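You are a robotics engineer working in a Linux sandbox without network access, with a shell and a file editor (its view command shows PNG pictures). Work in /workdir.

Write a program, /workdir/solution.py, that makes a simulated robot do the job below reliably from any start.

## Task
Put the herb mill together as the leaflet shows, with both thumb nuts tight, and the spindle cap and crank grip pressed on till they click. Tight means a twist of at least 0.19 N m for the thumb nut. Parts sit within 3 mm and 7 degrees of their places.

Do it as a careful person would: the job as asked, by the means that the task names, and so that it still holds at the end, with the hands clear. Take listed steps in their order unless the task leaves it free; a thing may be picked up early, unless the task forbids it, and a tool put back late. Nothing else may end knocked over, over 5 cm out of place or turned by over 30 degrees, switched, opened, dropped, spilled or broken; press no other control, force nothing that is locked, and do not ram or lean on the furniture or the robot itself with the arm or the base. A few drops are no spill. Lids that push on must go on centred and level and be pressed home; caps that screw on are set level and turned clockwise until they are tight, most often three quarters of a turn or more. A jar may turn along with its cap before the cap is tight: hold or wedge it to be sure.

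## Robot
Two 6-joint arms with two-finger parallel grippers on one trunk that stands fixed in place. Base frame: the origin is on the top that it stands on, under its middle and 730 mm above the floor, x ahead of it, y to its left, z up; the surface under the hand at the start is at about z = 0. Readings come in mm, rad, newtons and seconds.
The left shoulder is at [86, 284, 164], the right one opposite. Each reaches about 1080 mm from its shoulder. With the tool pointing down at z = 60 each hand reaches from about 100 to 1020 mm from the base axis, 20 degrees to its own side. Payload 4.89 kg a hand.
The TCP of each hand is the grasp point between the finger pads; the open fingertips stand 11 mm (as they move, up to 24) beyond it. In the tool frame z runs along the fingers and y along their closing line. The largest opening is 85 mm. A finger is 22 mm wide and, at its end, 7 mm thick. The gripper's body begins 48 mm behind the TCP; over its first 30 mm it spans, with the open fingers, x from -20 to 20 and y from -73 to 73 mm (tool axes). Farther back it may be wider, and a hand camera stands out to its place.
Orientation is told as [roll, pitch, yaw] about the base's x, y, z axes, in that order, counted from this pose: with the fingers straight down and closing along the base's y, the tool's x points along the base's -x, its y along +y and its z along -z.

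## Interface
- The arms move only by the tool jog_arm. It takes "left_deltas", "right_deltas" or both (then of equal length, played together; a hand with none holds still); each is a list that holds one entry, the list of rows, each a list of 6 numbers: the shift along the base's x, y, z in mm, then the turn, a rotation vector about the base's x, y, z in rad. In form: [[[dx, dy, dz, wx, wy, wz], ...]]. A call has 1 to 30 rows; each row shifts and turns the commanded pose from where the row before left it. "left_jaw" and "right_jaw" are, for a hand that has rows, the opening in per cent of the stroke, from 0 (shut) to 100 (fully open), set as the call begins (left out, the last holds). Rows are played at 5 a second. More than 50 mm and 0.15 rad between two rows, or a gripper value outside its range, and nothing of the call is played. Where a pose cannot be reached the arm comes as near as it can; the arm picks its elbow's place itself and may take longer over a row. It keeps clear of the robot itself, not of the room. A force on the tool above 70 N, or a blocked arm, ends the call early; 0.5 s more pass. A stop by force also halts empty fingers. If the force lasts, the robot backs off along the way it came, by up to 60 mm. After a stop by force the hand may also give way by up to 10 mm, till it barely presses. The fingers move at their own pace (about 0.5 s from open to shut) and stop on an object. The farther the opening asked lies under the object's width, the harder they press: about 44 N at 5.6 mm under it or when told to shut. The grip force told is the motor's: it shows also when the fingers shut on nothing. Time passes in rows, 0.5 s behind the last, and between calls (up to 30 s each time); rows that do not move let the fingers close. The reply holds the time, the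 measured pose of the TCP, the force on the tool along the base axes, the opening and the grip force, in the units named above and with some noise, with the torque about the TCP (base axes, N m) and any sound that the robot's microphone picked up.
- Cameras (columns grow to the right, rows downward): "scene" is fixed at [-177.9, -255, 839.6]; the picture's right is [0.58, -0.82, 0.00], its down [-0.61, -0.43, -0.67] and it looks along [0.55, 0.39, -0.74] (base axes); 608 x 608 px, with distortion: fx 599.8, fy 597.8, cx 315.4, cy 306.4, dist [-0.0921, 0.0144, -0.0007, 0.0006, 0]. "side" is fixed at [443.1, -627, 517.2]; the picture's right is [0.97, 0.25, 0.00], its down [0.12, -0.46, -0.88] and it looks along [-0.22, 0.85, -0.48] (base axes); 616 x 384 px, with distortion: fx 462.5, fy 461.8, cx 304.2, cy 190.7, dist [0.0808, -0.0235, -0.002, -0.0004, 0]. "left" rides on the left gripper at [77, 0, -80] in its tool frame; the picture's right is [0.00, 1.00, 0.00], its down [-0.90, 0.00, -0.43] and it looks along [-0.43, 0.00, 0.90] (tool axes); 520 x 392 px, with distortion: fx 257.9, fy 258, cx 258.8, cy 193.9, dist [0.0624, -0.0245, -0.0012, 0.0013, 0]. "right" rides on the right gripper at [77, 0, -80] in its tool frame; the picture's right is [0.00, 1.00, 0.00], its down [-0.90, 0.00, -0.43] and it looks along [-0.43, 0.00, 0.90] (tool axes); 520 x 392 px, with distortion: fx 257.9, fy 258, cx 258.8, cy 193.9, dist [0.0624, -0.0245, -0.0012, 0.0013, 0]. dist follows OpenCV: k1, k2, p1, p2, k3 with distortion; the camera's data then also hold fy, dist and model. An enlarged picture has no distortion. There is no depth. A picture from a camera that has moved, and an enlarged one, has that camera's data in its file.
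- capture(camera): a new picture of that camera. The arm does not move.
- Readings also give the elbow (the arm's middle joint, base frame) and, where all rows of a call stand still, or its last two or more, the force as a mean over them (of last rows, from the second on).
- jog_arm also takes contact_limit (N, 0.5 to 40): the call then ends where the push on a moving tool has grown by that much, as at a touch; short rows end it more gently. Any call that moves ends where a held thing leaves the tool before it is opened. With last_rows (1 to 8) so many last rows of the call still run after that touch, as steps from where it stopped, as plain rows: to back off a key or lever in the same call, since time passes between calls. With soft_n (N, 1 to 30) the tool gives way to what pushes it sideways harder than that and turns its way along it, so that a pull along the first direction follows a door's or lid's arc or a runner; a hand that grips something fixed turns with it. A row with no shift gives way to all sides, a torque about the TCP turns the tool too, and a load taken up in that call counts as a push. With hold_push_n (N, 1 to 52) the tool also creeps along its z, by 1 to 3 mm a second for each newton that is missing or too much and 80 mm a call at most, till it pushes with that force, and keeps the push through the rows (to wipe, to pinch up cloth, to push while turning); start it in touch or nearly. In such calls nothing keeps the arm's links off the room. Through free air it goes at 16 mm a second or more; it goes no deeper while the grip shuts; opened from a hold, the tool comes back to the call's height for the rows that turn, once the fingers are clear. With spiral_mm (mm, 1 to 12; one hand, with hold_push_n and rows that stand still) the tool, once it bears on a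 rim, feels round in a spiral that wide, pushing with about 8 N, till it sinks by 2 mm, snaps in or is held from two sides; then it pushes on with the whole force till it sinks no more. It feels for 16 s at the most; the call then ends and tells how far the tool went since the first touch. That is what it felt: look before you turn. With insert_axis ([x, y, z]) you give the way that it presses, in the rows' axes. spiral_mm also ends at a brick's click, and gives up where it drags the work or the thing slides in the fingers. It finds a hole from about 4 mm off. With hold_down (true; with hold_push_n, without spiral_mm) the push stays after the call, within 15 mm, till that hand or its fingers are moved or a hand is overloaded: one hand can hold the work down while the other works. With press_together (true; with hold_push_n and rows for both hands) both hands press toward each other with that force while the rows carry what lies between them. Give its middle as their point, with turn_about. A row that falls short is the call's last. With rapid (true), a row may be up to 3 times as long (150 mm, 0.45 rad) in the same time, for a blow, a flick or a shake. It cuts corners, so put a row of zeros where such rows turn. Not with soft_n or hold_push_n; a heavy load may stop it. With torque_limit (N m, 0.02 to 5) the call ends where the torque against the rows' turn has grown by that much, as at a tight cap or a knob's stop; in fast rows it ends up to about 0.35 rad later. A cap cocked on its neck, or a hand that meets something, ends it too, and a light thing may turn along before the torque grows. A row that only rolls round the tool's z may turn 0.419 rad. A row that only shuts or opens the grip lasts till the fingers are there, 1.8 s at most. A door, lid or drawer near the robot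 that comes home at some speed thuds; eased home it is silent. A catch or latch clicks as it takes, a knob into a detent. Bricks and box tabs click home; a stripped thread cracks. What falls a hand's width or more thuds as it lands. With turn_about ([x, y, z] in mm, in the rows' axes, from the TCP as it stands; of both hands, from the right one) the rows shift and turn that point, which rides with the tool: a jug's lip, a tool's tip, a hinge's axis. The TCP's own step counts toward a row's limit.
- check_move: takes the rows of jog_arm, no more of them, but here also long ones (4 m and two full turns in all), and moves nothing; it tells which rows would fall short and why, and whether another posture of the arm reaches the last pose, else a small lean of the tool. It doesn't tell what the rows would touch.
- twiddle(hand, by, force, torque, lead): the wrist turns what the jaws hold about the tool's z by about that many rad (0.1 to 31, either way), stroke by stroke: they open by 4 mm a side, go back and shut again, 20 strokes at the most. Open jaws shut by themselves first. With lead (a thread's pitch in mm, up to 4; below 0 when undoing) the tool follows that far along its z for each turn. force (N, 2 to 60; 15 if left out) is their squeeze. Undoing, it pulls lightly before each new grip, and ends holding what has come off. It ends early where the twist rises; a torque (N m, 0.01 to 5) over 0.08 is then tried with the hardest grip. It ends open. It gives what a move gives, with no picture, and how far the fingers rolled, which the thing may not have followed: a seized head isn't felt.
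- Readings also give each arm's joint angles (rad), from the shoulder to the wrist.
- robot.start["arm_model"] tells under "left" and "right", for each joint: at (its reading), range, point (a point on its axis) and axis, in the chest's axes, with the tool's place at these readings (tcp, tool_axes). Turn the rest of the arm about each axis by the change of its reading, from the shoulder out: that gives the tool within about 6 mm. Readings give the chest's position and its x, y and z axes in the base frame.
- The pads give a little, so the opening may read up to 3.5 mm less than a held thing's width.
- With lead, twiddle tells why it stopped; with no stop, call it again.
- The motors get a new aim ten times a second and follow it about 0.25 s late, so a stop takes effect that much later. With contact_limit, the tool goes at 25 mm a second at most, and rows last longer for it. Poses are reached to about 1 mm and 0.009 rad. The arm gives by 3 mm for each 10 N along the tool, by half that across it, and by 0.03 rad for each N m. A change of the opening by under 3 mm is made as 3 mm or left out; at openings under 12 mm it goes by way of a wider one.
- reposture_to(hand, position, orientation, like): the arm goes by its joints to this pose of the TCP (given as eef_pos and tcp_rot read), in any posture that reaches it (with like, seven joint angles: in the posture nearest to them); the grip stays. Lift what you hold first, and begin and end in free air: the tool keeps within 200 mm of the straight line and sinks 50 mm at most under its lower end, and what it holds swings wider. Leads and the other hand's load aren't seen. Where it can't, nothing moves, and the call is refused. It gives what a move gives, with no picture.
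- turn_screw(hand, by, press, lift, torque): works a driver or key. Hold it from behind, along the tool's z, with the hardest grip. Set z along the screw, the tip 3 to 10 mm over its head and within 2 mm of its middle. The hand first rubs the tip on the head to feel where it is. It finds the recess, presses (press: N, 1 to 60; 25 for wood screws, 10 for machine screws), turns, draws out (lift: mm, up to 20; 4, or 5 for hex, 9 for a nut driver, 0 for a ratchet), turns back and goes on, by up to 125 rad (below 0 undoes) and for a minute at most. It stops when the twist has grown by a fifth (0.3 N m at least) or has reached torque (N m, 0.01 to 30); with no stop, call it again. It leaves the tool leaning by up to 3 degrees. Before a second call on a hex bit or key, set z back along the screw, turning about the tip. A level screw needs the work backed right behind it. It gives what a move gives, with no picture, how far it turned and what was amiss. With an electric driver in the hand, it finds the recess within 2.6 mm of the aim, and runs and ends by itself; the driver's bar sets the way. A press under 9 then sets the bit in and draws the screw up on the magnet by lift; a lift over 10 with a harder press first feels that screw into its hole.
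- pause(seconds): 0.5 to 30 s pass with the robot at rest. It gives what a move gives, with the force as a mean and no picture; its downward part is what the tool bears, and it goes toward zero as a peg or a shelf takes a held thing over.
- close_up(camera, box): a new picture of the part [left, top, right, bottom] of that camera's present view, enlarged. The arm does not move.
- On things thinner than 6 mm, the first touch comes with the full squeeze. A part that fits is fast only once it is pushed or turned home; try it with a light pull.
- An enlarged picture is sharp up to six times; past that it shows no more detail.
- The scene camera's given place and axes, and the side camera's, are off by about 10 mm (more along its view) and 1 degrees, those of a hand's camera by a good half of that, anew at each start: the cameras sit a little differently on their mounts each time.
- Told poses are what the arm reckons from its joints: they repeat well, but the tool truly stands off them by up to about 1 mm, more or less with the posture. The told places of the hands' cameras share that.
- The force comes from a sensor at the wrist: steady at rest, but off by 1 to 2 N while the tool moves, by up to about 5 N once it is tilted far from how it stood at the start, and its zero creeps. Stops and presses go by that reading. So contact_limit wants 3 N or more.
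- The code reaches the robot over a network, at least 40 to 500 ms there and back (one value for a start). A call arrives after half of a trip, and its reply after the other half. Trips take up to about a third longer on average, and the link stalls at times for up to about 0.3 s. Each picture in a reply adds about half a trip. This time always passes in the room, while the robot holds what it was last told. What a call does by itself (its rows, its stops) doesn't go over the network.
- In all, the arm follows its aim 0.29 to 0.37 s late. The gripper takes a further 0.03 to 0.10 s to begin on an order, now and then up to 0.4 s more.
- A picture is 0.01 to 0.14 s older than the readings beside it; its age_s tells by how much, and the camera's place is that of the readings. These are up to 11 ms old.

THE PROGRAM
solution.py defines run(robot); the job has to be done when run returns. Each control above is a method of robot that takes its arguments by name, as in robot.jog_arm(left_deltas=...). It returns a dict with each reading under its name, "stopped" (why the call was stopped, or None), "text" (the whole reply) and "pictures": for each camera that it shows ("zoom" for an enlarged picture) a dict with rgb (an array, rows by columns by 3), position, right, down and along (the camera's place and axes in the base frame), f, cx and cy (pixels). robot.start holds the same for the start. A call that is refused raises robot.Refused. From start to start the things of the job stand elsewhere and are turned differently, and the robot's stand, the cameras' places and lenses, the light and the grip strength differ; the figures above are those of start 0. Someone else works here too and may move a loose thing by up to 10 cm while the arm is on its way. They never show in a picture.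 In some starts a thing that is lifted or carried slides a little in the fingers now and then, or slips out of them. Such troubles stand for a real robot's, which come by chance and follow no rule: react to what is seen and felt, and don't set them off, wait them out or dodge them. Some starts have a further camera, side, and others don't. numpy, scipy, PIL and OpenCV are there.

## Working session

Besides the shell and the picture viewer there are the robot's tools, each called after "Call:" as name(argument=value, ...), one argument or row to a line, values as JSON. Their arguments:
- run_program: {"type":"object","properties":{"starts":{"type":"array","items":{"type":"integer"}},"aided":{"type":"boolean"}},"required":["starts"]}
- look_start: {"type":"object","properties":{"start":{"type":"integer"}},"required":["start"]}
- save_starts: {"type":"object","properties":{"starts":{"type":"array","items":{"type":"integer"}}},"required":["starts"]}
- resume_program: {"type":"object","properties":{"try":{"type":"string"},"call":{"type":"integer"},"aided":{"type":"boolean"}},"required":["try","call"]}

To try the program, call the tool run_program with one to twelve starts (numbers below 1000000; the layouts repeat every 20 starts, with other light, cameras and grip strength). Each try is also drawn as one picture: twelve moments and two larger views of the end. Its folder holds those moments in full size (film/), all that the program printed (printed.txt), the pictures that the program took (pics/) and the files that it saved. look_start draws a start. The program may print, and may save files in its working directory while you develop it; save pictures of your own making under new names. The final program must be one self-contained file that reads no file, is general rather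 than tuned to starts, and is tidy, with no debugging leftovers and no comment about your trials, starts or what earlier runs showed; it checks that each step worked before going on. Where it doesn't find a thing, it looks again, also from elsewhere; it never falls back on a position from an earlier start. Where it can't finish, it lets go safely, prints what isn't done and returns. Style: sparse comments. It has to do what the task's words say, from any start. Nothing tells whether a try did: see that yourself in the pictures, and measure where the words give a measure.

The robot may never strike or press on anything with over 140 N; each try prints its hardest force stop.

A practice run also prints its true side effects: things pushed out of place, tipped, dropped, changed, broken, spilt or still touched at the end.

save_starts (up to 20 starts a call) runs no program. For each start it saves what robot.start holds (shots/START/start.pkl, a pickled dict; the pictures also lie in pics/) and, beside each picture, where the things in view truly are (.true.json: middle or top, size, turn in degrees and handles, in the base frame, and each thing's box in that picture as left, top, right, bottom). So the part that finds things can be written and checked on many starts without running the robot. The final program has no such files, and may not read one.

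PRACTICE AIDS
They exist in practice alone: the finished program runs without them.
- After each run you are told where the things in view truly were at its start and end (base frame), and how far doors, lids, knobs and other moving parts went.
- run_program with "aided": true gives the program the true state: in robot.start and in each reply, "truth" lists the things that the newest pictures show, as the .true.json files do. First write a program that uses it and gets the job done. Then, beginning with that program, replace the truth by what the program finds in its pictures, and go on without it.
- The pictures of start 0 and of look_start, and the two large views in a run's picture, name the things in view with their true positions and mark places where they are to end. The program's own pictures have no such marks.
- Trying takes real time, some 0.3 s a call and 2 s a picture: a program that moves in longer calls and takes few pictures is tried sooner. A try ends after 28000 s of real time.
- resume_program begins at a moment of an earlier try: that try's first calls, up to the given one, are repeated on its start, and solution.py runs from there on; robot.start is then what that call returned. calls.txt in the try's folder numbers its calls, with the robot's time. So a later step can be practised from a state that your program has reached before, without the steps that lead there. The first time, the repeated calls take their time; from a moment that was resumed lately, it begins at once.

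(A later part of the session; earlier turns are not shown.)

```bash
cd /workdir && cat src/g_bench* src/d_room*
```

```text
# ---------------------------------------------------------------- finding, picking and moving parts

ANY_YAW, ACROSS, ALONG = range(0, 360, 15), (90, 270), (0, 180)
PITCHES = (0, 15, -15, 25, -25, 35, -35, 45, -45)


class Grip(NamedTuple):
    point: tuple    # where the fingertips end, in the part's frame
    width: float
    yaws: tuple     # the hand's yaws in that frame
    lean: int = 45  # the largest pitch of the hand


# The first grip of a kind is the one to fit it with; the others serve to bring it into the open.
GRIPS = {
    "housing": [Grip((0, 0, 61.5), 18, (0, 30, 150, 180, 210, 330))],
    "drawer": [*(Grip((0, y, 10), 55.4, ACROSS) for y in (13, 40, 66)), Grip((0, 77.3, 18), 3.5, ALONG, 35)],
    "spindle": [Grip((0, 0, 68), 8, ANY_YAW)],
    "spring": [Grip((0, 0, 2), 14.8, ANY_YAW)],
    "cone": [Grip((0, 0, 2), 31.3, ANY_YAW)],
    "ring": [Grip((0, 0, 16), 50, ANY_YAW)],
    "hopper": [Grip((0, 0, 20), 60, ANY_YAW)],
    "nut": [Grip((0, 0, 4), 24.7, ANY_YAW)],
    "crank": [Grip((0, 0, 2), 21.5, ALONG), Grip((35, 0, 1), 13.6, ALONG), Grip((PIN_X, 0, 6.5), 6, ANY_YAW)],
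    "cap": [Grip((0, 0, 3), 20, ANY_YAW)],
    "grip": [Grip((0, 0, 10), 26, ANY_YAW)],
}


class Pick(NamedTuple):
    grip: Grip
    pose: np.ndarray
    hover: np.ndarray
    opening: float


def grip_pose(part_pose, grip, yaw, pitch=0.0):
    pose = part_pose @ tool_pose(np.add(grip.point, 6 * EZ), yaw, pitch) @ shift(z=6 - fingertip(grip.width))
    dip = apply(part_pose, grip.point)[2] - 0.5 - lowest(placed(pose, hand_balls(grip.width)))
    return raised(pose, max(dip - (grip.point[2] > 8) * 5, 0) if pitch else 0)


def level(pose):
    return flat(*pose[:2, 3], yaw_of(pose), pose[2, 3])


class Bench:
    """The table with its loose parts, and the left hand that works there; the right one stands aside."""

    def __init__(self, robot):
        self.robot, self.room, self.reserved = robot, Room(), []
        self.hand, self.idle = Hand(robot, "left", self.room), Hand(robot, "right", self.room)
        self.hand.other, self.idle.other = self.idle, self.hand
        self.things = [Thing(kind, np.eye(4), False) for kind in LOOKS for _ in range(LOOKS[kind].count)]
        self.things.append(Thing("spindle", np.eye(4), False))
        self.room.things = self.things
        self.housing, self.stand, self.spindle, self.crank = (
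            self.all(kind)[0] for kind in ("housing", "stand", "spindle", "crank"))

    def all(self, kind):
        return [thing for thing in self.things if thing.kind == kind]

    def measure_room(self):
        room, hands = self.room, (self.hand, self.idle)
        for _ in range(3):
            clear = min(hand.calibrate() for hand in hands) > 0.6
            views = [hand.view((0, 0, *PICTURE)) for hand in hands]
            room.far_wall, room.left_wall = table_ends(views[0])
            room.leaflet, quality = find_leaflet(views, room.far_wall)
            if clear and quality > 0.35:
                return self.idle.travel([tool_pose(self.idle.arm.shoulder + (x, -60, 90), 0) for x in (330, 400)])
            for hand in hands:
                hand.move(shift(-30, 0, 30) @ hand.aim, still=2)
        raise Failed("the cameras do not show the room clearly")

    def overview(self, x, y, height):
        self.hand.travel([camera_at((x + dx, y + dy, height), yaw, pitch) for dx, dy in ((0, 0), (40, -40), (-60, 0))
                          for pitch in (25, 0) for yaw in (-90, -45, 90, 45, 0, -135, 135)], STROKE)
        self.hand.play([self.hand.aim] * 2)
        return self.hand.panorama()

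    def survey(self, x=330.0):
        """Looks over the whole table for everything whose place is not known."""
        views = [view for y in np.linspace(self.room.left_wall - 210, -170, 4) for view in self.overview(x, y, 390)]
        corners = (-20, -330), (self.room.far_wall, self.room.left_wall)
        for closely, thing in product((False, True), self.things):
            if not thing.known and thing.kind in LOOKS and not (closely and thing.kind == "packet"):
                self.identify(thing, views, *corners, closely)

    def is_free(self, place):
        probe = string((*place, 6), (*place, 18), 4, 2)
        bases = min(norm(place - hand.arm.shoulder[:2]) for hand in (self.hand, self.idle))
        return min(self.room.fixed_gaps(probe[None])[0], self.room.thing_gaps(probe), bases - 95) > 0

    def identify(self, thing, views, low, high, closely=True):
        """Takes the best sighting of the thing if it is beyond doubt, or else looks closely at the likely ones."""
        look, best = LOOKS[thing.kind], (0.0, thing.pose)
        for pose, quality in candidates(thing.kind, views, low, high, self.is_free)[:4]:
            thing.pose = pose
            if quality > look.sure and not best[0]:
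                best = 1.0, thing.pose
            elif closely and quality > 0.3 and best[0] < 0.7:
                with suppress(NoWay):
                    best = max(best, (self.inspect(thing, wary=True), thing.pose), key=lambda fit: fit[0])
        thing.known, thing.pose = best[0] > look.least, best[1]
        if thing.known:
            for view in views:
                view.blockers.append((thing.pose, thing.shape))
            if thing is self.stand and not self.spindle.fitted:
                self.spindle.pose, self.spindle.known = raised(thing.pose, SPINDLE_IN_STAND), True

    def inspect(self, thing, yaw=None, wary=False):
        """Looks at the thing from close above and corrects its pose; returns the match."""
        points = around(thing.shape, thing.pose, 8)
        thing.known = True
        self.hand.go_and_see(points, 110 + np.ptp(points[:, :2], axis=0).max() / 2, yaw=yaw)
        view = self.hand.look(points, skip=(thing,))
        swing = 15 if thing.kind == "cone" else 6 * (thing.kind in SYMMETRY)
        thing.pose, quality = locate(thing.shape, [view], thing.pose, [6, 6, 0, 0, 0, swing])
        if wary and not LOOKS[thing.kind].period:
            for kind in {"nut", "cap", "cone"} - {thing.kind}:
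                if locate(SHAPES[kind], [view], thing.pose, [3, 3, 0, 0, 0, SYMMETRY.get(kind, 0) / 2])[1] > quality:
                    return 0.0
        return quality

    def see(self, thing, yaw=None):
        thing.known = thing.known and self.inspect(thing, yaw) > LOOKS[thing.kind].least
        return thing.known

    def find(self, thing, yaw=None):
        """Measures where the thing stands; if it has gone, searches first nearby and then everywhere."""
        if thing is self.spindle and not thing.fitted and thing.known:
            self.find(self.stand, yaw)
            thing.pose = raised(self.stand.pose, SPINDLE_IN_STAND)
            return
        if self.see(thing, yaw):
            return
        last = thing.pose[:2, 3].round()
        self.identify(thing, self.overview(*last, 300), last - 190, last + 190)
        for x in (330.0, 250.0):
            if self.see(thing, yaw):
                return
            self.survey(x)
        if not self.see(thing, yaw):
            raise Failed(f"the {thing.kind} is nowhere to be seen")

    def picks(self, part, grips, pitches, accept=None):
        """The ways to take the part that have room, the easiest first."""
        hand, found = self.hand, []
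        for grip, pitch, spare in product(grips, pitches, (16, 9)):
            if abs(pitch) > grip.lean:
                continue
            opening = min(grip.width + (8 if part is self.housing else spare), STROKE)
            poses = np.array([grip_pose(part.pose, grip, yaw, pitch) for yaw in grip.yaws])
            above = 12 + (0 if part is self.housing else part.shape.height - grip.point[2])
            slack = np.min([hand.slack(raised(poses, height), opening, skip=(part,), margin=3)
                            for height in (0, above, max(above, 45))], 0)
            for pose, room in zip(poses, slack):
                effort = abs(pitch) / 2.5 + abs(wrap(yaw_of(pose @ FLIP) - hand.yaw)) / 40 + 3 * grips.index(grip)
                if room > 0:
                    found.append((effort - min(room, 15) - spare / 2, Pick(grip, pose, raised(pose, above), opening)))
        picks = (pick for _, pick in sorted(found, key=lambda entry: entry[0]))
        return filter(accept, picks) if accept else picks

    def take(self, part, picks):
        """Grips the part in the first of these ways that the arm can get to."""
        hand = self.hand
        for pick in islice(picks, 25):
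            path = hand.way_to(pick.hover, pick.opening, [pick.pose])
            if path:
                break
        else:
            raise NoWay(f"there is no way to grip the {part.kind}")
        hand.follow(path, pick.opening)
        view = hand.look(around(part.shape, part.pose, 5), skip=(part,))
        if locate(part.shape, [view], part.pose, [3, 3, 0, 0, 0, 2 * (part.kind in SYMMETRY)])[1] < 0.25:
            part.known = False
            raise Failed(f"the {part.kind} is no longer where it was")
        if hand.move(pick.pose, 6.0, contact_limit=7) and norm((hand.pose - pick.pose)[:3, 3]) > 2:
            raise Failed(f"the fingers met something on their way to the {part.kind}")
        hand.settle(pick.pose)
        hand.set_opening(0)
        if not -4 < hand.opening - pick.grip.width < 2.5:
            hand.set_opening(pick.opening)
            raise Failed(f"the fingers did not close on the {part.kind}")
        hand.grasp = inv(hand.pose) @ part.pose
        hand.grasp[1, 3] -= apply(hand.grasp, pick.grip.point)[1]
        hand.load, hand.grip = part, pick.grip

    def lift(self, part, picks):
        self.take(part, picks)
        self.hand.rise(40)
        self.check_hold()

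    def check_hold(self):
        """Measures how the load sits in the fingers; one that hangs askew is set down to be taken afresh."""
        hand, part = self.hand, self.hand.load
        view = hand.look(around(part.shape, part.pose, 7), skip=(part,))
        tool = view.blockers[0][0]
        guess = tool @ hand.grasp
        axes = flat(*apply(guess, hand.grip.point)[:2], yaw_of(tool @ FLIP), apply(guess, hand.grip.point)[2] + 6)
        play, swing = 1.5 * (part is not self.spindle), 1.5 * (part.kind in SYMMETRY)
        sag = 14 * (part.kind in ("drawer", "crank"))
        pose, quality = locate(part.shape, [view], guess, [play, 0, 0, 0, 0, swing],
                               [play, play / 2, 0.4, 0, 0, swing], axes)
        slid, better = locate(part.shape, [view], raised(guess, -10), [sag / 7, 0, 13, 0, sag, 0],
                              [play / 3, play / 3, 13, 0, sag, swing], axes)
        if better > quality + (0.0 if sag else 0.12):
            pose, quality = slid, better
        hand.grasp = inv(tool) @ pose
        part.pose = hand.pose @ hand.grasp
        if part is not self.spindle and (quality < 0.25 or tilt_of(part.pose) > 2.5):
            self.set_down()
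            raise Failed(f"the {part.kind} has shifted in the fingers")

    def set_down(self, accept=lambda spot: True):
        """Stands the load on a free spot of the table, out of the way of the work."""
        hand, part, room = self.hand, self.hand.load, self.room
        spots = np.array([flat(x, y, yaw) for x in range(200, 520, 30) for y in range(-130, 400, 30)
                          for yaw in range(0, 360, 45)])
        with room.supposing(room.things + self.reserved):
            balls = placed(spots, part.shape.balls[::3])
            clear = np.minimum(room.thing_gaps(balls, (part,)), room.fixed_gaps(balls))
        effort = 0.04 * (norm(spots[:, :2, 3] - (340, 110)) + norm(spots[:, :2, 3] - part.pose[:2, 3]))
        effort += [abs(wrap(yaw_of(spot) - yaw_of(part.pose))) / 40 for spot in spots]
        order = np.argsort(effort - np.minimum(clear, 55))
        spots = spots[order[clear[order] > 15]]
        for height in (0, 70):
            poses = raised(spots, height) @ inv(hand.grasp)
            spots = spots[hand.slack(poses, hand.opening + 12, hand.carried, margin=5) > 5]
        spots = list(islice(filter(accept, spots), 10))
        goal = spots[hand.travel([raised(spot, 25) @ inv(hand.grasp) for spot in spots])] @ inv(hand.grasp)
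        hand.move(raised(goal, -3), 3.0, contact_limit=4)
        hand.let_go()
        part.pose = flat(*part.pose[:2, 3], yaw_of(part.pose))
        hand.rise(30)


# ---------------------------------------------------------------- the room and what the arms must avoid

UPPER_ARM, FOREARM, WRIST_OFFSET, WRIST_LINK, TOOL_LENGTH = 425.0, 392.0, 134.0, 100.0, 242.0


class Thing:
    def __init__(self, kind, pose, known=True):
        self.kind, self.shape, self.pose = kind, SHAPES[kind], pose
        self.known, self.fitted = known, False

    def gaps(self, points):
        blocks = np.array(self.shape.blocks)
        out = np.abs(apply(inv(self.pose), points)[:, None] - blocks[:, :3]) - blocks[:, 3:6]
        aside = norm(np.maximum(out[..., :2], 0)) + np.minimum(out[..., :2].max(-1), 0) - blocks[:, 6]
        both = np.stack([aside, out[..., 2]], -1)
        return (norm(np.maximum(both, 0)) + np.minimum(both.max(-1), 0)).min(1)


def string(start, end, radius, count):
    """Spheres in a row; start and end may be stacks of points."""
    share = np.linspace(0, 1, count)[:, None]
    centres = np.asarray(start, float)[..., None, :] * (1 - share) + np.asarray(end, float)[..., None, :] * share
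    return np.concatenate([centres, np.full((*centres.shape[:-1], 1), radius)], -1)


def gaps_between(balls, others):
    apart = np.sum(balls[..., :3] ** 2, -1)[..., None] + np.sum(others[..., :3] ** 2, -1)[..., None, :]
    apart -= 2 * balls[..., :3] @ others[..., :3].swapaxes(-1, -2)
    return (np.sqrt(np.maximum(apart, 0)) - balls[..., 3:] - others[..., None, :, 3]).min((-1, -2))


def placed(poses, balls):
    centres = balls[:, :3] @ poses[..., :3, :3].swapaxes(-1, -2) + poses[..., None, :3, 3]
    return np.concatenate([centres, np.broadcast_to(balls[:, 3:], (*centres.shape[:-1], 1))], -1)


def lowest(balls):
    return (balls[..., 2] - balls[..., 3]).min(-1)


def hand_balls(opening):
    tip, face = fingertip(opening), opening / 2
    balls = [(0, 0, -100, 41), (0, 0, -130, 42), (79, 0, -88, 23), (52, 0, -104, 20), (-44, 0, -94, 23),
             (-44, 0, -118, 23)]
    for side in (-1, 1):
        for x in (-1, 1):
            balls += [(6 * x, side * (face + 3.3), tip - 5.5, 5), (5 * x, side * (face + 6), tip - 14, 7),
                      (5 * x, side * (face + 6), tip - 27, 8), (11 * x, side * (face + 9), tip - 45, 9),
                      (11 * x, side * (face / 2 + 11), tip / 2 - 61, 9)]
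        knuckle, elbow = np.array([0, side * (face + 24), tip - 50]), np.array([0, side * 59, -66 - face / 2])
        balls += [(*knuckle, 11), (*(knuckle + elbow) / 2, 12), (*elbow, 13), (0, side * 30, -82, 20)]
    return np.array(balls, float)


MOUNTING, POLE = Thing("mount", np.eye(4)), string((-10, 0, 130), (-270, 0, 850), 30, 28)


class Room:
    def __init__(self):
        self.left_wall, self.far_wall, self.leaflet, self.things = None, None, None, []

    def fixed_gaps(self, balls):
        """Distances of spheres from the walls, the leaflet and the trunk, least for each pose."""
        centres, radii = balls[..., :3], balls[..., 3]
        x, y, z = np.moveaxis(apply(inv(self.leaflet), centres), -1, 0)
        face = np.maximum(z * np.cos(LEAFLET_LEAN) - x * np.sin(LEAFLET_LEAN), z - LEAFLET_TOP)
        beside = np.abs(y) - LEAFLET_HALF
        gaps = np.min([np.where((face > 0) & (beside > 0), np.hypot(face, beside), np.maximum(face, beside)),
                       self.left_wall - centres[..., 1], self.far_wall - centres[..., 0]], 0)
        near = norm(centres - (0, 0, 80)) < 220
        gaps[near] = np.minimum(gaps[near], MOUNTING.gaps(centres[near]))
        return np.minimum((gaps - radii).min(-1), gaps_between(balls, POLE))

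    def thing_gaps(self, balls, skip=()):
        gaps = np.full(balls.shape[:-1], 100.0)
        low = balls[..., 2] - balls[..., 3] < 230
        for thing in self.things:
            near = low & (norm(balls[..., :2] - thing.pose[:2, 3]) < 160 + balls[..., 3])
            if thing.known and thing not in skip and near.any():
                gaps[near] = np.minimum(gaps[near], thing.gaps(balls[near][:, :3]) - balls[near][:, 3])
        return gaps.min(-1)

    @contextmanager
    def supposing(self, things):
        """Plans for a while as if these were the things on the table."""
        actual, self.things = self.things, things
        try:
            yield
        finally:
            self.things = actual


class Arm:
    """Closed-form kinematics; the left arm is worked as the mirror image of the right one."""

    def __init__(self, shoulder):
        self.shoulder = np.array(shoulder, float)
        self.mirror = np.array([1, -np.sign(shoulder[1]), 1])

    def solve(self, poses):
        """For a stack of tool poses: link spheres, slack to the limits (mm), and the unwrapped yaw."""
        tool_x, tool_z = poses[:, :3, 0] * self.mirror, poses[:, :3, 2] * self.mirror
        wrist = (poses[:, :3, 3] - self.shoulder) * self.mirror - TOOL_LENGTH * tool_z
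        radius = np.maximum(norm(wrist[:, :2]), WRIST_OFFSET)
        swing = np.arctan2(wrist[:, 1], wrist[:, 0]) - np.arcsin(WRIST_OFFSET / radius)
        out = np.c_[np.cos(swing), np.sin(swing), 0 * swing]
        side = np.cross(EZ, out)
        link = unit(np.cross(tool_z, side))
        knee = wrist - WRIST_LINK * link - WRIST_OFFSET * side
        ahead, span = np.sum(knee * out, 1), norm(knee)
        lean = np.arctan2(ahead, knee[:, 2]) - np.arccos(
            np.clip((UPPER_ARM ** 2 + span ** 2 - FOREARM ** 2) / (2 * UPPER_ARM * span), -1, 1))
        elbow = UPPER_ARM * (np.sin(lean)[:, None] * out + np.cos(lean)[:, None] * EZ)
        roll = np.arctan2(np.sum(np.cross(tool_x, link) * tool_z, 1), -np.sum(tool_x * link, 1))
        origin = 0 * wrist
        links = np.concatenate([
            string(origin - 130 * EZ, origin, 66, 4), string(60 * side, 150 * side, 66, 3),
            string(138 * side + 0.15 * elbow, 138 * side + elbow, 52, 9),
            string(elbow + 150 * side, elbow + 10 * side, 64, 4),
            string(elbow + 7 * side, knee + 7 * side, 44, 10), string(knee - 18 * side, knee + 134 * side, 50, 4),
            string(wrist - 120 * link, wrist, 46, 3), string(wrist - 25 * tool_z, wrist + 75 * tool_z, 48, 3)], 1)
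        slack = np.min([radius - 165, 805 - span, span - 158, 500 * (2.95 - np.abs(roll)), 500 * (lean + 1.5),
                        gaps_between(links[:, -6:], links[:, :14])], 0)
        links[..., :3] = links[..., :3] * self.mirror + self.shoulder
        return links, slack, np.degrees(swing - roll) * self.mirror[1]


def tool_pose(position, yaw, pitch=0.0):
    """Fingers down; a positive pitch leans the hand away from its camera's side."""
    return frame(position) @ turn(yaw) @ turn(pitch, EY) @ frame(matrix=DOWN)
```

```bash
cd /workdir && cat src/a_geom* src/b_shapes*
```

```text
"""Assembles the herb mill. Lengths are in mm; poses are 4 x 4 matrices in the base frame."""
from contextlib import contextmanager, suppress
from functools import cached_property, partial
from itertools import islice, product
from typing import NamedTuple

import cv2
import numpy as np
from scipy.spatial.transform import Rotation

# ---------------------------------------------------------------- geometry

EX, EY, EZ = np.eye(3)
DOWN = np.diag([-1.0, 1.0, -1.0])
CORNERS = np.array([(x, y, z) for x in (-1, 1) for y in (-1, 1) for z in (-1, 1)], float)


def rot(vector):
    return Rotation.from_rotvec(vector).as_matrix()


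def rotvec(matrix):
    return Rotation.from_matrix(matrix[:3, :3]).as_rotvec()


def frame(position=(0, 0, 0), matrix=np.eye(3)):
    pose = np.eye(4)
    pose[:3, :3], pose[:3, 3] = matrix, position
    return pose


def shift(x=0.0, y=0.0, z=0.0):
    return frame((x, y, z))


def turn(degrees, axis=EZ):
    return frame(matrix=rot(np.radians(degrees) * axis))


def flat(x, y, yaw=0.0, z=0.0):
    return shift(x, y, z) @ turn(yaw)


def raised(pose, height):
    return shift(z=height) @ pose


def inv(pose):
    return frame(-pose[:3, :3].T @ pose[:3, 3], pose[:3, :3].T)


def apply(pose, points):
    return np.asarray(points, float) @ pose[:3, :3].T + pose[:3, 3]


def yaw_of(pose):
    return np.degrees(np.arctan2(pose[1, 0] - pose[0, 1], pose[0, 0] + pose[1, 1]))


def tilt_of(pose):
    return np.degrees(np.arccos(np.clip(pose[2, 2], -1, 1)))


def wrap(angle, period=360.0):
    return (angle + period / 2) % period - period / 2


def norm(vectors):
    return np.linalg.norm(vectors, axis=-1)


def unit(vectors):
    return vectors / np.maximum(norm(vectors), 1e-9)[..., None]


def spokes(count):
    angles = np.arange(count) * 2 * np.pi / count
    return np.c_[np.cos(angles), np.sin(angles), np.zeros(count)]


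# ---------------------------------------------------------------- what things look like


class Shape:
    """A thing's visible edges, and the convex solids that hide edges and that the arms avoid."""

    def __init__(self, spacing=2.0):
        self.spacing = spacing
        self.points, self.tangents = np.zeros((0, 3)), np.zeros((0, 3))
        self.solids, self.cones, self.blocks, self.rims = [], [], [], []

    def add(self, points, tangents):
        self.points = np.r_[self.points, points]
        self.tangents = np.r_[self.tangents, np.broadcast_to(tangents, points.shape)]
        return self

    def line(self, start, end, least=3):
        start, end = np.array(start, float), np.array(end, float)
        count = max(least, int(norm(end - start) / self.spacing))
        share = 0.04 + 0.92 * (np.arange(count)[:, None] + 0.5) / count
        return self.add(start + share * (end - start), unit(end - start))

    def polygon(self, corners, z):
        for start, end in zip(corners, corners[1:] + corners[:1]):
            self.line((*start, z), (*end, z))
        return self

    def rectangle(self, half_x, y0, y1, z):
        return self.polygon([(-half_x, y0), (half_x, y0), (half_x, y1), (-half_x, y1)], z)

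    def circle(self, radius, z, x=0.0):
        self.rims.append((radius, z, x))
        out = spokes(max(17, int(2 * np.pi * radius / self.spacing)))
        return self.add(out * radius + (x, 0, z), np.cross(EZ, out))

    def fluted(self, radius, z, flutes, depth, phase):
        self.rims.append((radius, z, 0.0))
        out = spokes(7 * flutes)
        wave = flutes * (np.arctan2(out[:, 1:2], out[:, :1]) - np.radians(phase))
        along = np.cross(EZ, out) - out * flutes * depth * np.sin(wave)
        return self.add(out * radius * (1 + depth * np.cos(wave)) + (0, 0, z), unit(along))

    def box(self, xs, ys, zs):
        low, high = np.sort(np.array([xs, ys, zs], float)).T
        self.solids.append((np.r_[np.eye(3), -np.eye(3)], np.r_[high, -low]))
        self.blocks.append([*(low + high) / 2, *(high - low) / 2, 0.0])
        return self

    def lathe(self, profile, x=0.0):
        """A turned body from (radius, height) pairs; its outline depends on the point of view."""
        out = spokes(20)
        for (r0, z0), (r1, z1) in zip(profile, profile[1:]):
            normals = unit(out - (r1 - r0) / (z1 - z0) * EZ)
            offsets = np.sum(normals * (out * r0 * 0.988 + (x, 0, z0)), 1)
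            self.solids.append((np.r_[normals, [EZ, -EZ]], np.r_[offsets, z1 + 0.2, 0.2 - z0]))
            self.cones.append((x, r0, z0, r1, z1))
            self.blocks.append([x, 0, (z0 + z1) / 2, 0, 0, (z1 - z0) / 2, max(r0, r1)])
        return self

    def hides(self, points, eye):
        hidden = np.zeros(len(points), bool)
        for normals, offsets in self.solids:
            rate = (eye - points) @ normals.T
            cut = (offsets - 0.35 - points @ normals.T) / np.where(rate == 0, 1e-12, rate)
            enter = np.where(rate < 0, cut, 0).max(1).clip(0)
            hidden |= enter < np.where(rate >= 0, cut, 1).min(1).clip(None, 1)
        return hidden

    def outline(self, eye):
        """Points and directions of the edges that can be seen from the eye."""
        edges = Shape(self.spacing).add(self.points, self.tangents)
        for x, r0, z0, r1, z1 in self.cones:
            dx, dy, dz = eye - (x, 0, z0)
            cosine = (r0 + (r1 - r0) / (z1 - z0) * dz) / max(np.hypot(dx, dy), 1e-6)
            if abs(cosine) < 0.85:
                for angle in np.arctan2(dy, dx) + np.array([-1, 1]) * np.arccos(cosine):
                    out = np.array([np.cos(angle), np.sin(angle), 0])
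                    edges.line(out * r0 + (x, 0, z0), out * r1 + (x, 0, z1), 1)
        seen = ~self.hides(edges.points, eye)
        return edges.points[seen], edges.tangents[seen]

    @cached_property
    def height(self):
        return max(block[2] + block[5] for block in self.blocks)

    @cached_property
    def balls(self):
        """Spheres (x, y, z, radius) that roughly fill the shape."""
        balls = []
        for *centre, hx, hy, hz, radius in self.blocks:
            half = np.array([hx + radius, hy + radius, hz])
            size = np.clip(half.min(), 3.0, 9.0)
            reach = np.maximum(half - size, 0)
            axes = [np.linspace(-r, r, int(np.ceil(r / 9)) + 1) for r in reach]
            grid = np.stack(np.meshgrid(*axes), -1).reshape(-1, 3)
            if radius:
                grid[:, :2] *= np.minimum(1, reach[0] / np.maximum(norm(grid[:, :2]), 1e-9))[:, None]
            balls.append(np.c_[grid + centre, np.full(len(grid), size)])
        return np.concatenate(balls)


STUD_X, STUD_TOP, PIN_X, PIN_TOP = 62.0, 104.0, 70.2, 19.0
BUSH_TOP, FRONT_Y, FLOOR_Z = 66.2, -44.8, 10.0
SPINDLE_LENGTH, SPINDLE_SHOULDER, SPINDLE_IN_STAND = 109.0, 88.2, 4.0
PAD_LENGTH = 37.6
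LEAFLET_LEAN, LEAFLET_HALF, LEAFLET_TOP = np.radians(59.0), 211.0, 266.0


def fingertip(opening):
    """How far the fingertips stand beyond the TCP."""
    return np.sqrt(57.0 ** 2 - (opening / 2 - 6) ** 2) - 32.8


def pads_shape(opening):
    shape, tip = Shape(1.6), fingertip(opening)
    root = tip - PAD_LENGTH
    for side in (-1, 1):
        face, inner, outer = side * (opening / 2 + np.array([0, 1.57, 6.62]))
        shape.line((-11.02, face, root), (-11.02, face, tip - 4.8)).line((-6.2, face, tip), (6.2, face, tip), 10)
        shape.line((11.02, inner, root), (11.02, inner, tip - 4.8))
        shape.line((11.02, outer, root), (11.02, outer, tip - 4.8))
        shape.line((11.02, inner, root), (11.02, outer, root), 7).line((11.02, face, root), (-11.02, face, root), 6)
        shape.line((9.42, face, tip - 1.23), (9.42, outer, tip - 1.23), 7)
    return shape


def fingers_shape(opening):
    shape, tip = Shape(), fingertip(opening)
    for side in (-1, 1):
        face = side * (opening / 2 - 0.3)
        shape.box((-11.8, 11.8), (face, face + side * 8), (tip - PAD_LENGTH, tip + 0.3))
        shape.box((-9, 9), (face, face + side * 16), (tip - PAD_LENGTH, tip - 3))
        shape.box((-19, 19), (face + side, face + side * 45), (-90, tip - PAD_LENGTH - 1))
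    return shape


def housing_shape():
    shape = Shape(4.0).rectangle(74.75, -46.75, 46.75, 66).rectangle(80, -80, 55, 0).rectangle(79.8, -79.8, 54.8, 8)
    shape.box((-80, 80), (-80, 55), (0, 8)).box((-70, 70), (-44.7, 44.7), (0, 52))
    shape.box((-75, 75), (-47, 47), (52, 66))
    shape.spacing = 2.0
    shape.circle(25.9, 66).circle(9.03, BUSH_TOP).circle(5.5, BUSH_TOP)
    for x in (-STUD_X, STUD_X):
        shape.circle(7.5, 90.1, x).lathe([(7.5, 66), (7.5, 90.1)], x).lathe([(3, 90.1), (3, STUD_TOP)], x)
    return shape


def drawer_shape():
    shape = Shape(3.0).rectangle(27.7, 0.6, 79, 31).rectangle(24.2, 3.9, 75.7, 31)
    shape.spacing = 2.0
    shape.rectangle(29.8, -7.4, 0, 38).rectangle(29.8, -7.4, 0, 0)
    for x in (-8, 8):
        shape.line((x, -25, 19), (x, -13.5, 19))
    shape.box((-27.7, 27.7), (0, 79), (0, 31)).box((-29.8, 29.8), (-7.4, 0), (0, 38))
    return shape.box((-6, 6), (-26, -7.4), (13, 25))


def spindle_shape():
    shape = Shape(3.0).lathe([(4, 0), (4, SPINDLE_SHOULDER)]).circle(4, SPINDLE_SHOULDER).circle(4, 0.5)
    shape.spacing = 0.5
    shape.rectangle(2.25, -2.25, 2.25, SPINDLE_LENGTH).rectangle(2.8, -2.8, 2.8, SPINDLE_LENGTH - 0.5)
    return shape.box((-2.8, 2.8), (-2.8, 2.8), (SPINDLE_SHOULDER, SPINDLE_LENGTH - 0.5))


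def stand_shape():
    shape = Shape(2.5).rectangle(27.3, -27.3, 27.3, 30).rectangle(27.4, -27.4, 27.4, 0).circle(4.8, 30)
    return shape.box((-27.4, 27.4), (-27.4, 27.4), (0, 30))


def hopper_shape():
    corners = [(74, -13), (74, 13), (60.2, 26.9), (-60.2, 26.9)]
    corners += [(-x, -y) for x, y in corners]
    shape = Shape(4.0).polygon(corners, 3.5).polygon(corners, 0)
    shape.box((-60, 60), (-26.9, 26.9), (0, 3.5)).box((-74, 74), (-13, 13), (0, 3.5))
    shape.spacing = 2.0
    shape.lathe([(21, 3.5), (30, 26), (30, 42)])
    for radius in (30, 26.95, 10.05, 4.65):
        shape.circle(radius, 42)
    for side in (-1, 1):
        shape.circle(4.1, 3.5, side * STUD_X)
        shape.line((side * 10, 4, 42), (side * 26, 4, 42)).line((side * 10, -4, 42), (side * 26, -4, 42))
    return shape


def crank_shape():
    bar = [(10, -6.8), (79, -6.8), (79, 6.8), (10, 6.8)]
    shape = Shape(2.5).polygon(bar, 4.8).polygon(bar, 0).box((9, 79), (-6.8, 6.8), (0, 4.8))
    shape.spacing = 1.5
    shape.circle(10.75, 11.9).circle(10.75, 0).lathe([(10.75, 0), (10.75, 11.9)]).rectangle(3.3, -3.3, 3.3, 11.9)
    return shape.lathe([(3, 4.8), (3, PIN_TOP - 1)], PIN_X).circle(2.05, PIN_TOP, PIN_X)


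def cone_shape():
    shape = Shape(1.5).lathe([(15.2, 0), (15.2, 8), (8.4, 20)])
    for radius, z in ((15.46, 0), (15.46, 8), (8.63, 20), (4.26, 20)):
        shape.fluted(radius, z, 12, 0.038, -0.66 * z)
    return shape


def leaflet_shape():
    """The card's border and ruled lines; its origin is the middle of its lower edge."""
    shape, up = Shape(7.0), np.array([np.cos(LEAFLET_LEAN), 0, np.sin(LEAFLET_LEAN)])
    for height in (0, 93, 178, 263, 300):
        shape.line(height * up - 205 * EY, height * up + 205 * EY)
    for y in (-210, -100.5, 0, 100.5, 210):
        shape.line(y * EY, y * EY + 263 * up)
    return shape


def turned(profile, rims, spacing=1.5):
    shape = Shape(spacing).lathe(profile)
    for radius, z in rims:
        shape.circle(radius, z)
    return shape


SHAPES = {
    "housing": housing_shape(),
    "drawer": drawer_shape(),
    "stand": stand_shape(),
    "packet": Shape(2.5).rectangle(21, -35, 35, 20).rectangle(21, -35, 35, 0).box((-21, 21), (-35, 35), (0, 20)),
    "mill": Shape().box((-80, 80), (-80, 55), (0, 66)).box((-85, 85), (-30, 30), (66, 173)),
    "way": Shape().box((-46, 46), (-165, -45), (0, 60)),
    "mount": Shape().lathe([(52, 0), (52, 45), (38, 46), (38, 92)]).box((-115, 72), (-28, 28), (90, 114)),
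    "spindle": spindle_shape(),
    "spring": turned([(7.4, 1), (7.4, 11)], [(7.4, 10.5), (5.4, 10.5), (7.4, 1)], 1.0),
    "cone": cone_shape(),
    "ring": turned([(25, 0), (25, 30)], [(25, 30), (19.45, 30), (25, 0)], 2.0),
    "hopper": hopper_shape(),
    "nut": turned([(9, 0), (9, 7.5), (12.3, 7.9), (12.3, 22)], [(12.3, 22), (3.45, 22), (12.3, 7.9)], 1.2),
    "crank": crank_shape(),
    "cap": turned([(10, 0), (10, 12), (7, 15)], [(10, 0), (10, 12), (7, 15)], 1.2),
    "grip": turned([(9, 0), (13, 16), (13, 25), (11, 29), (6, 31)], [(9, 0), (13, 16), (13, 25), (11, 29)]),
}
```

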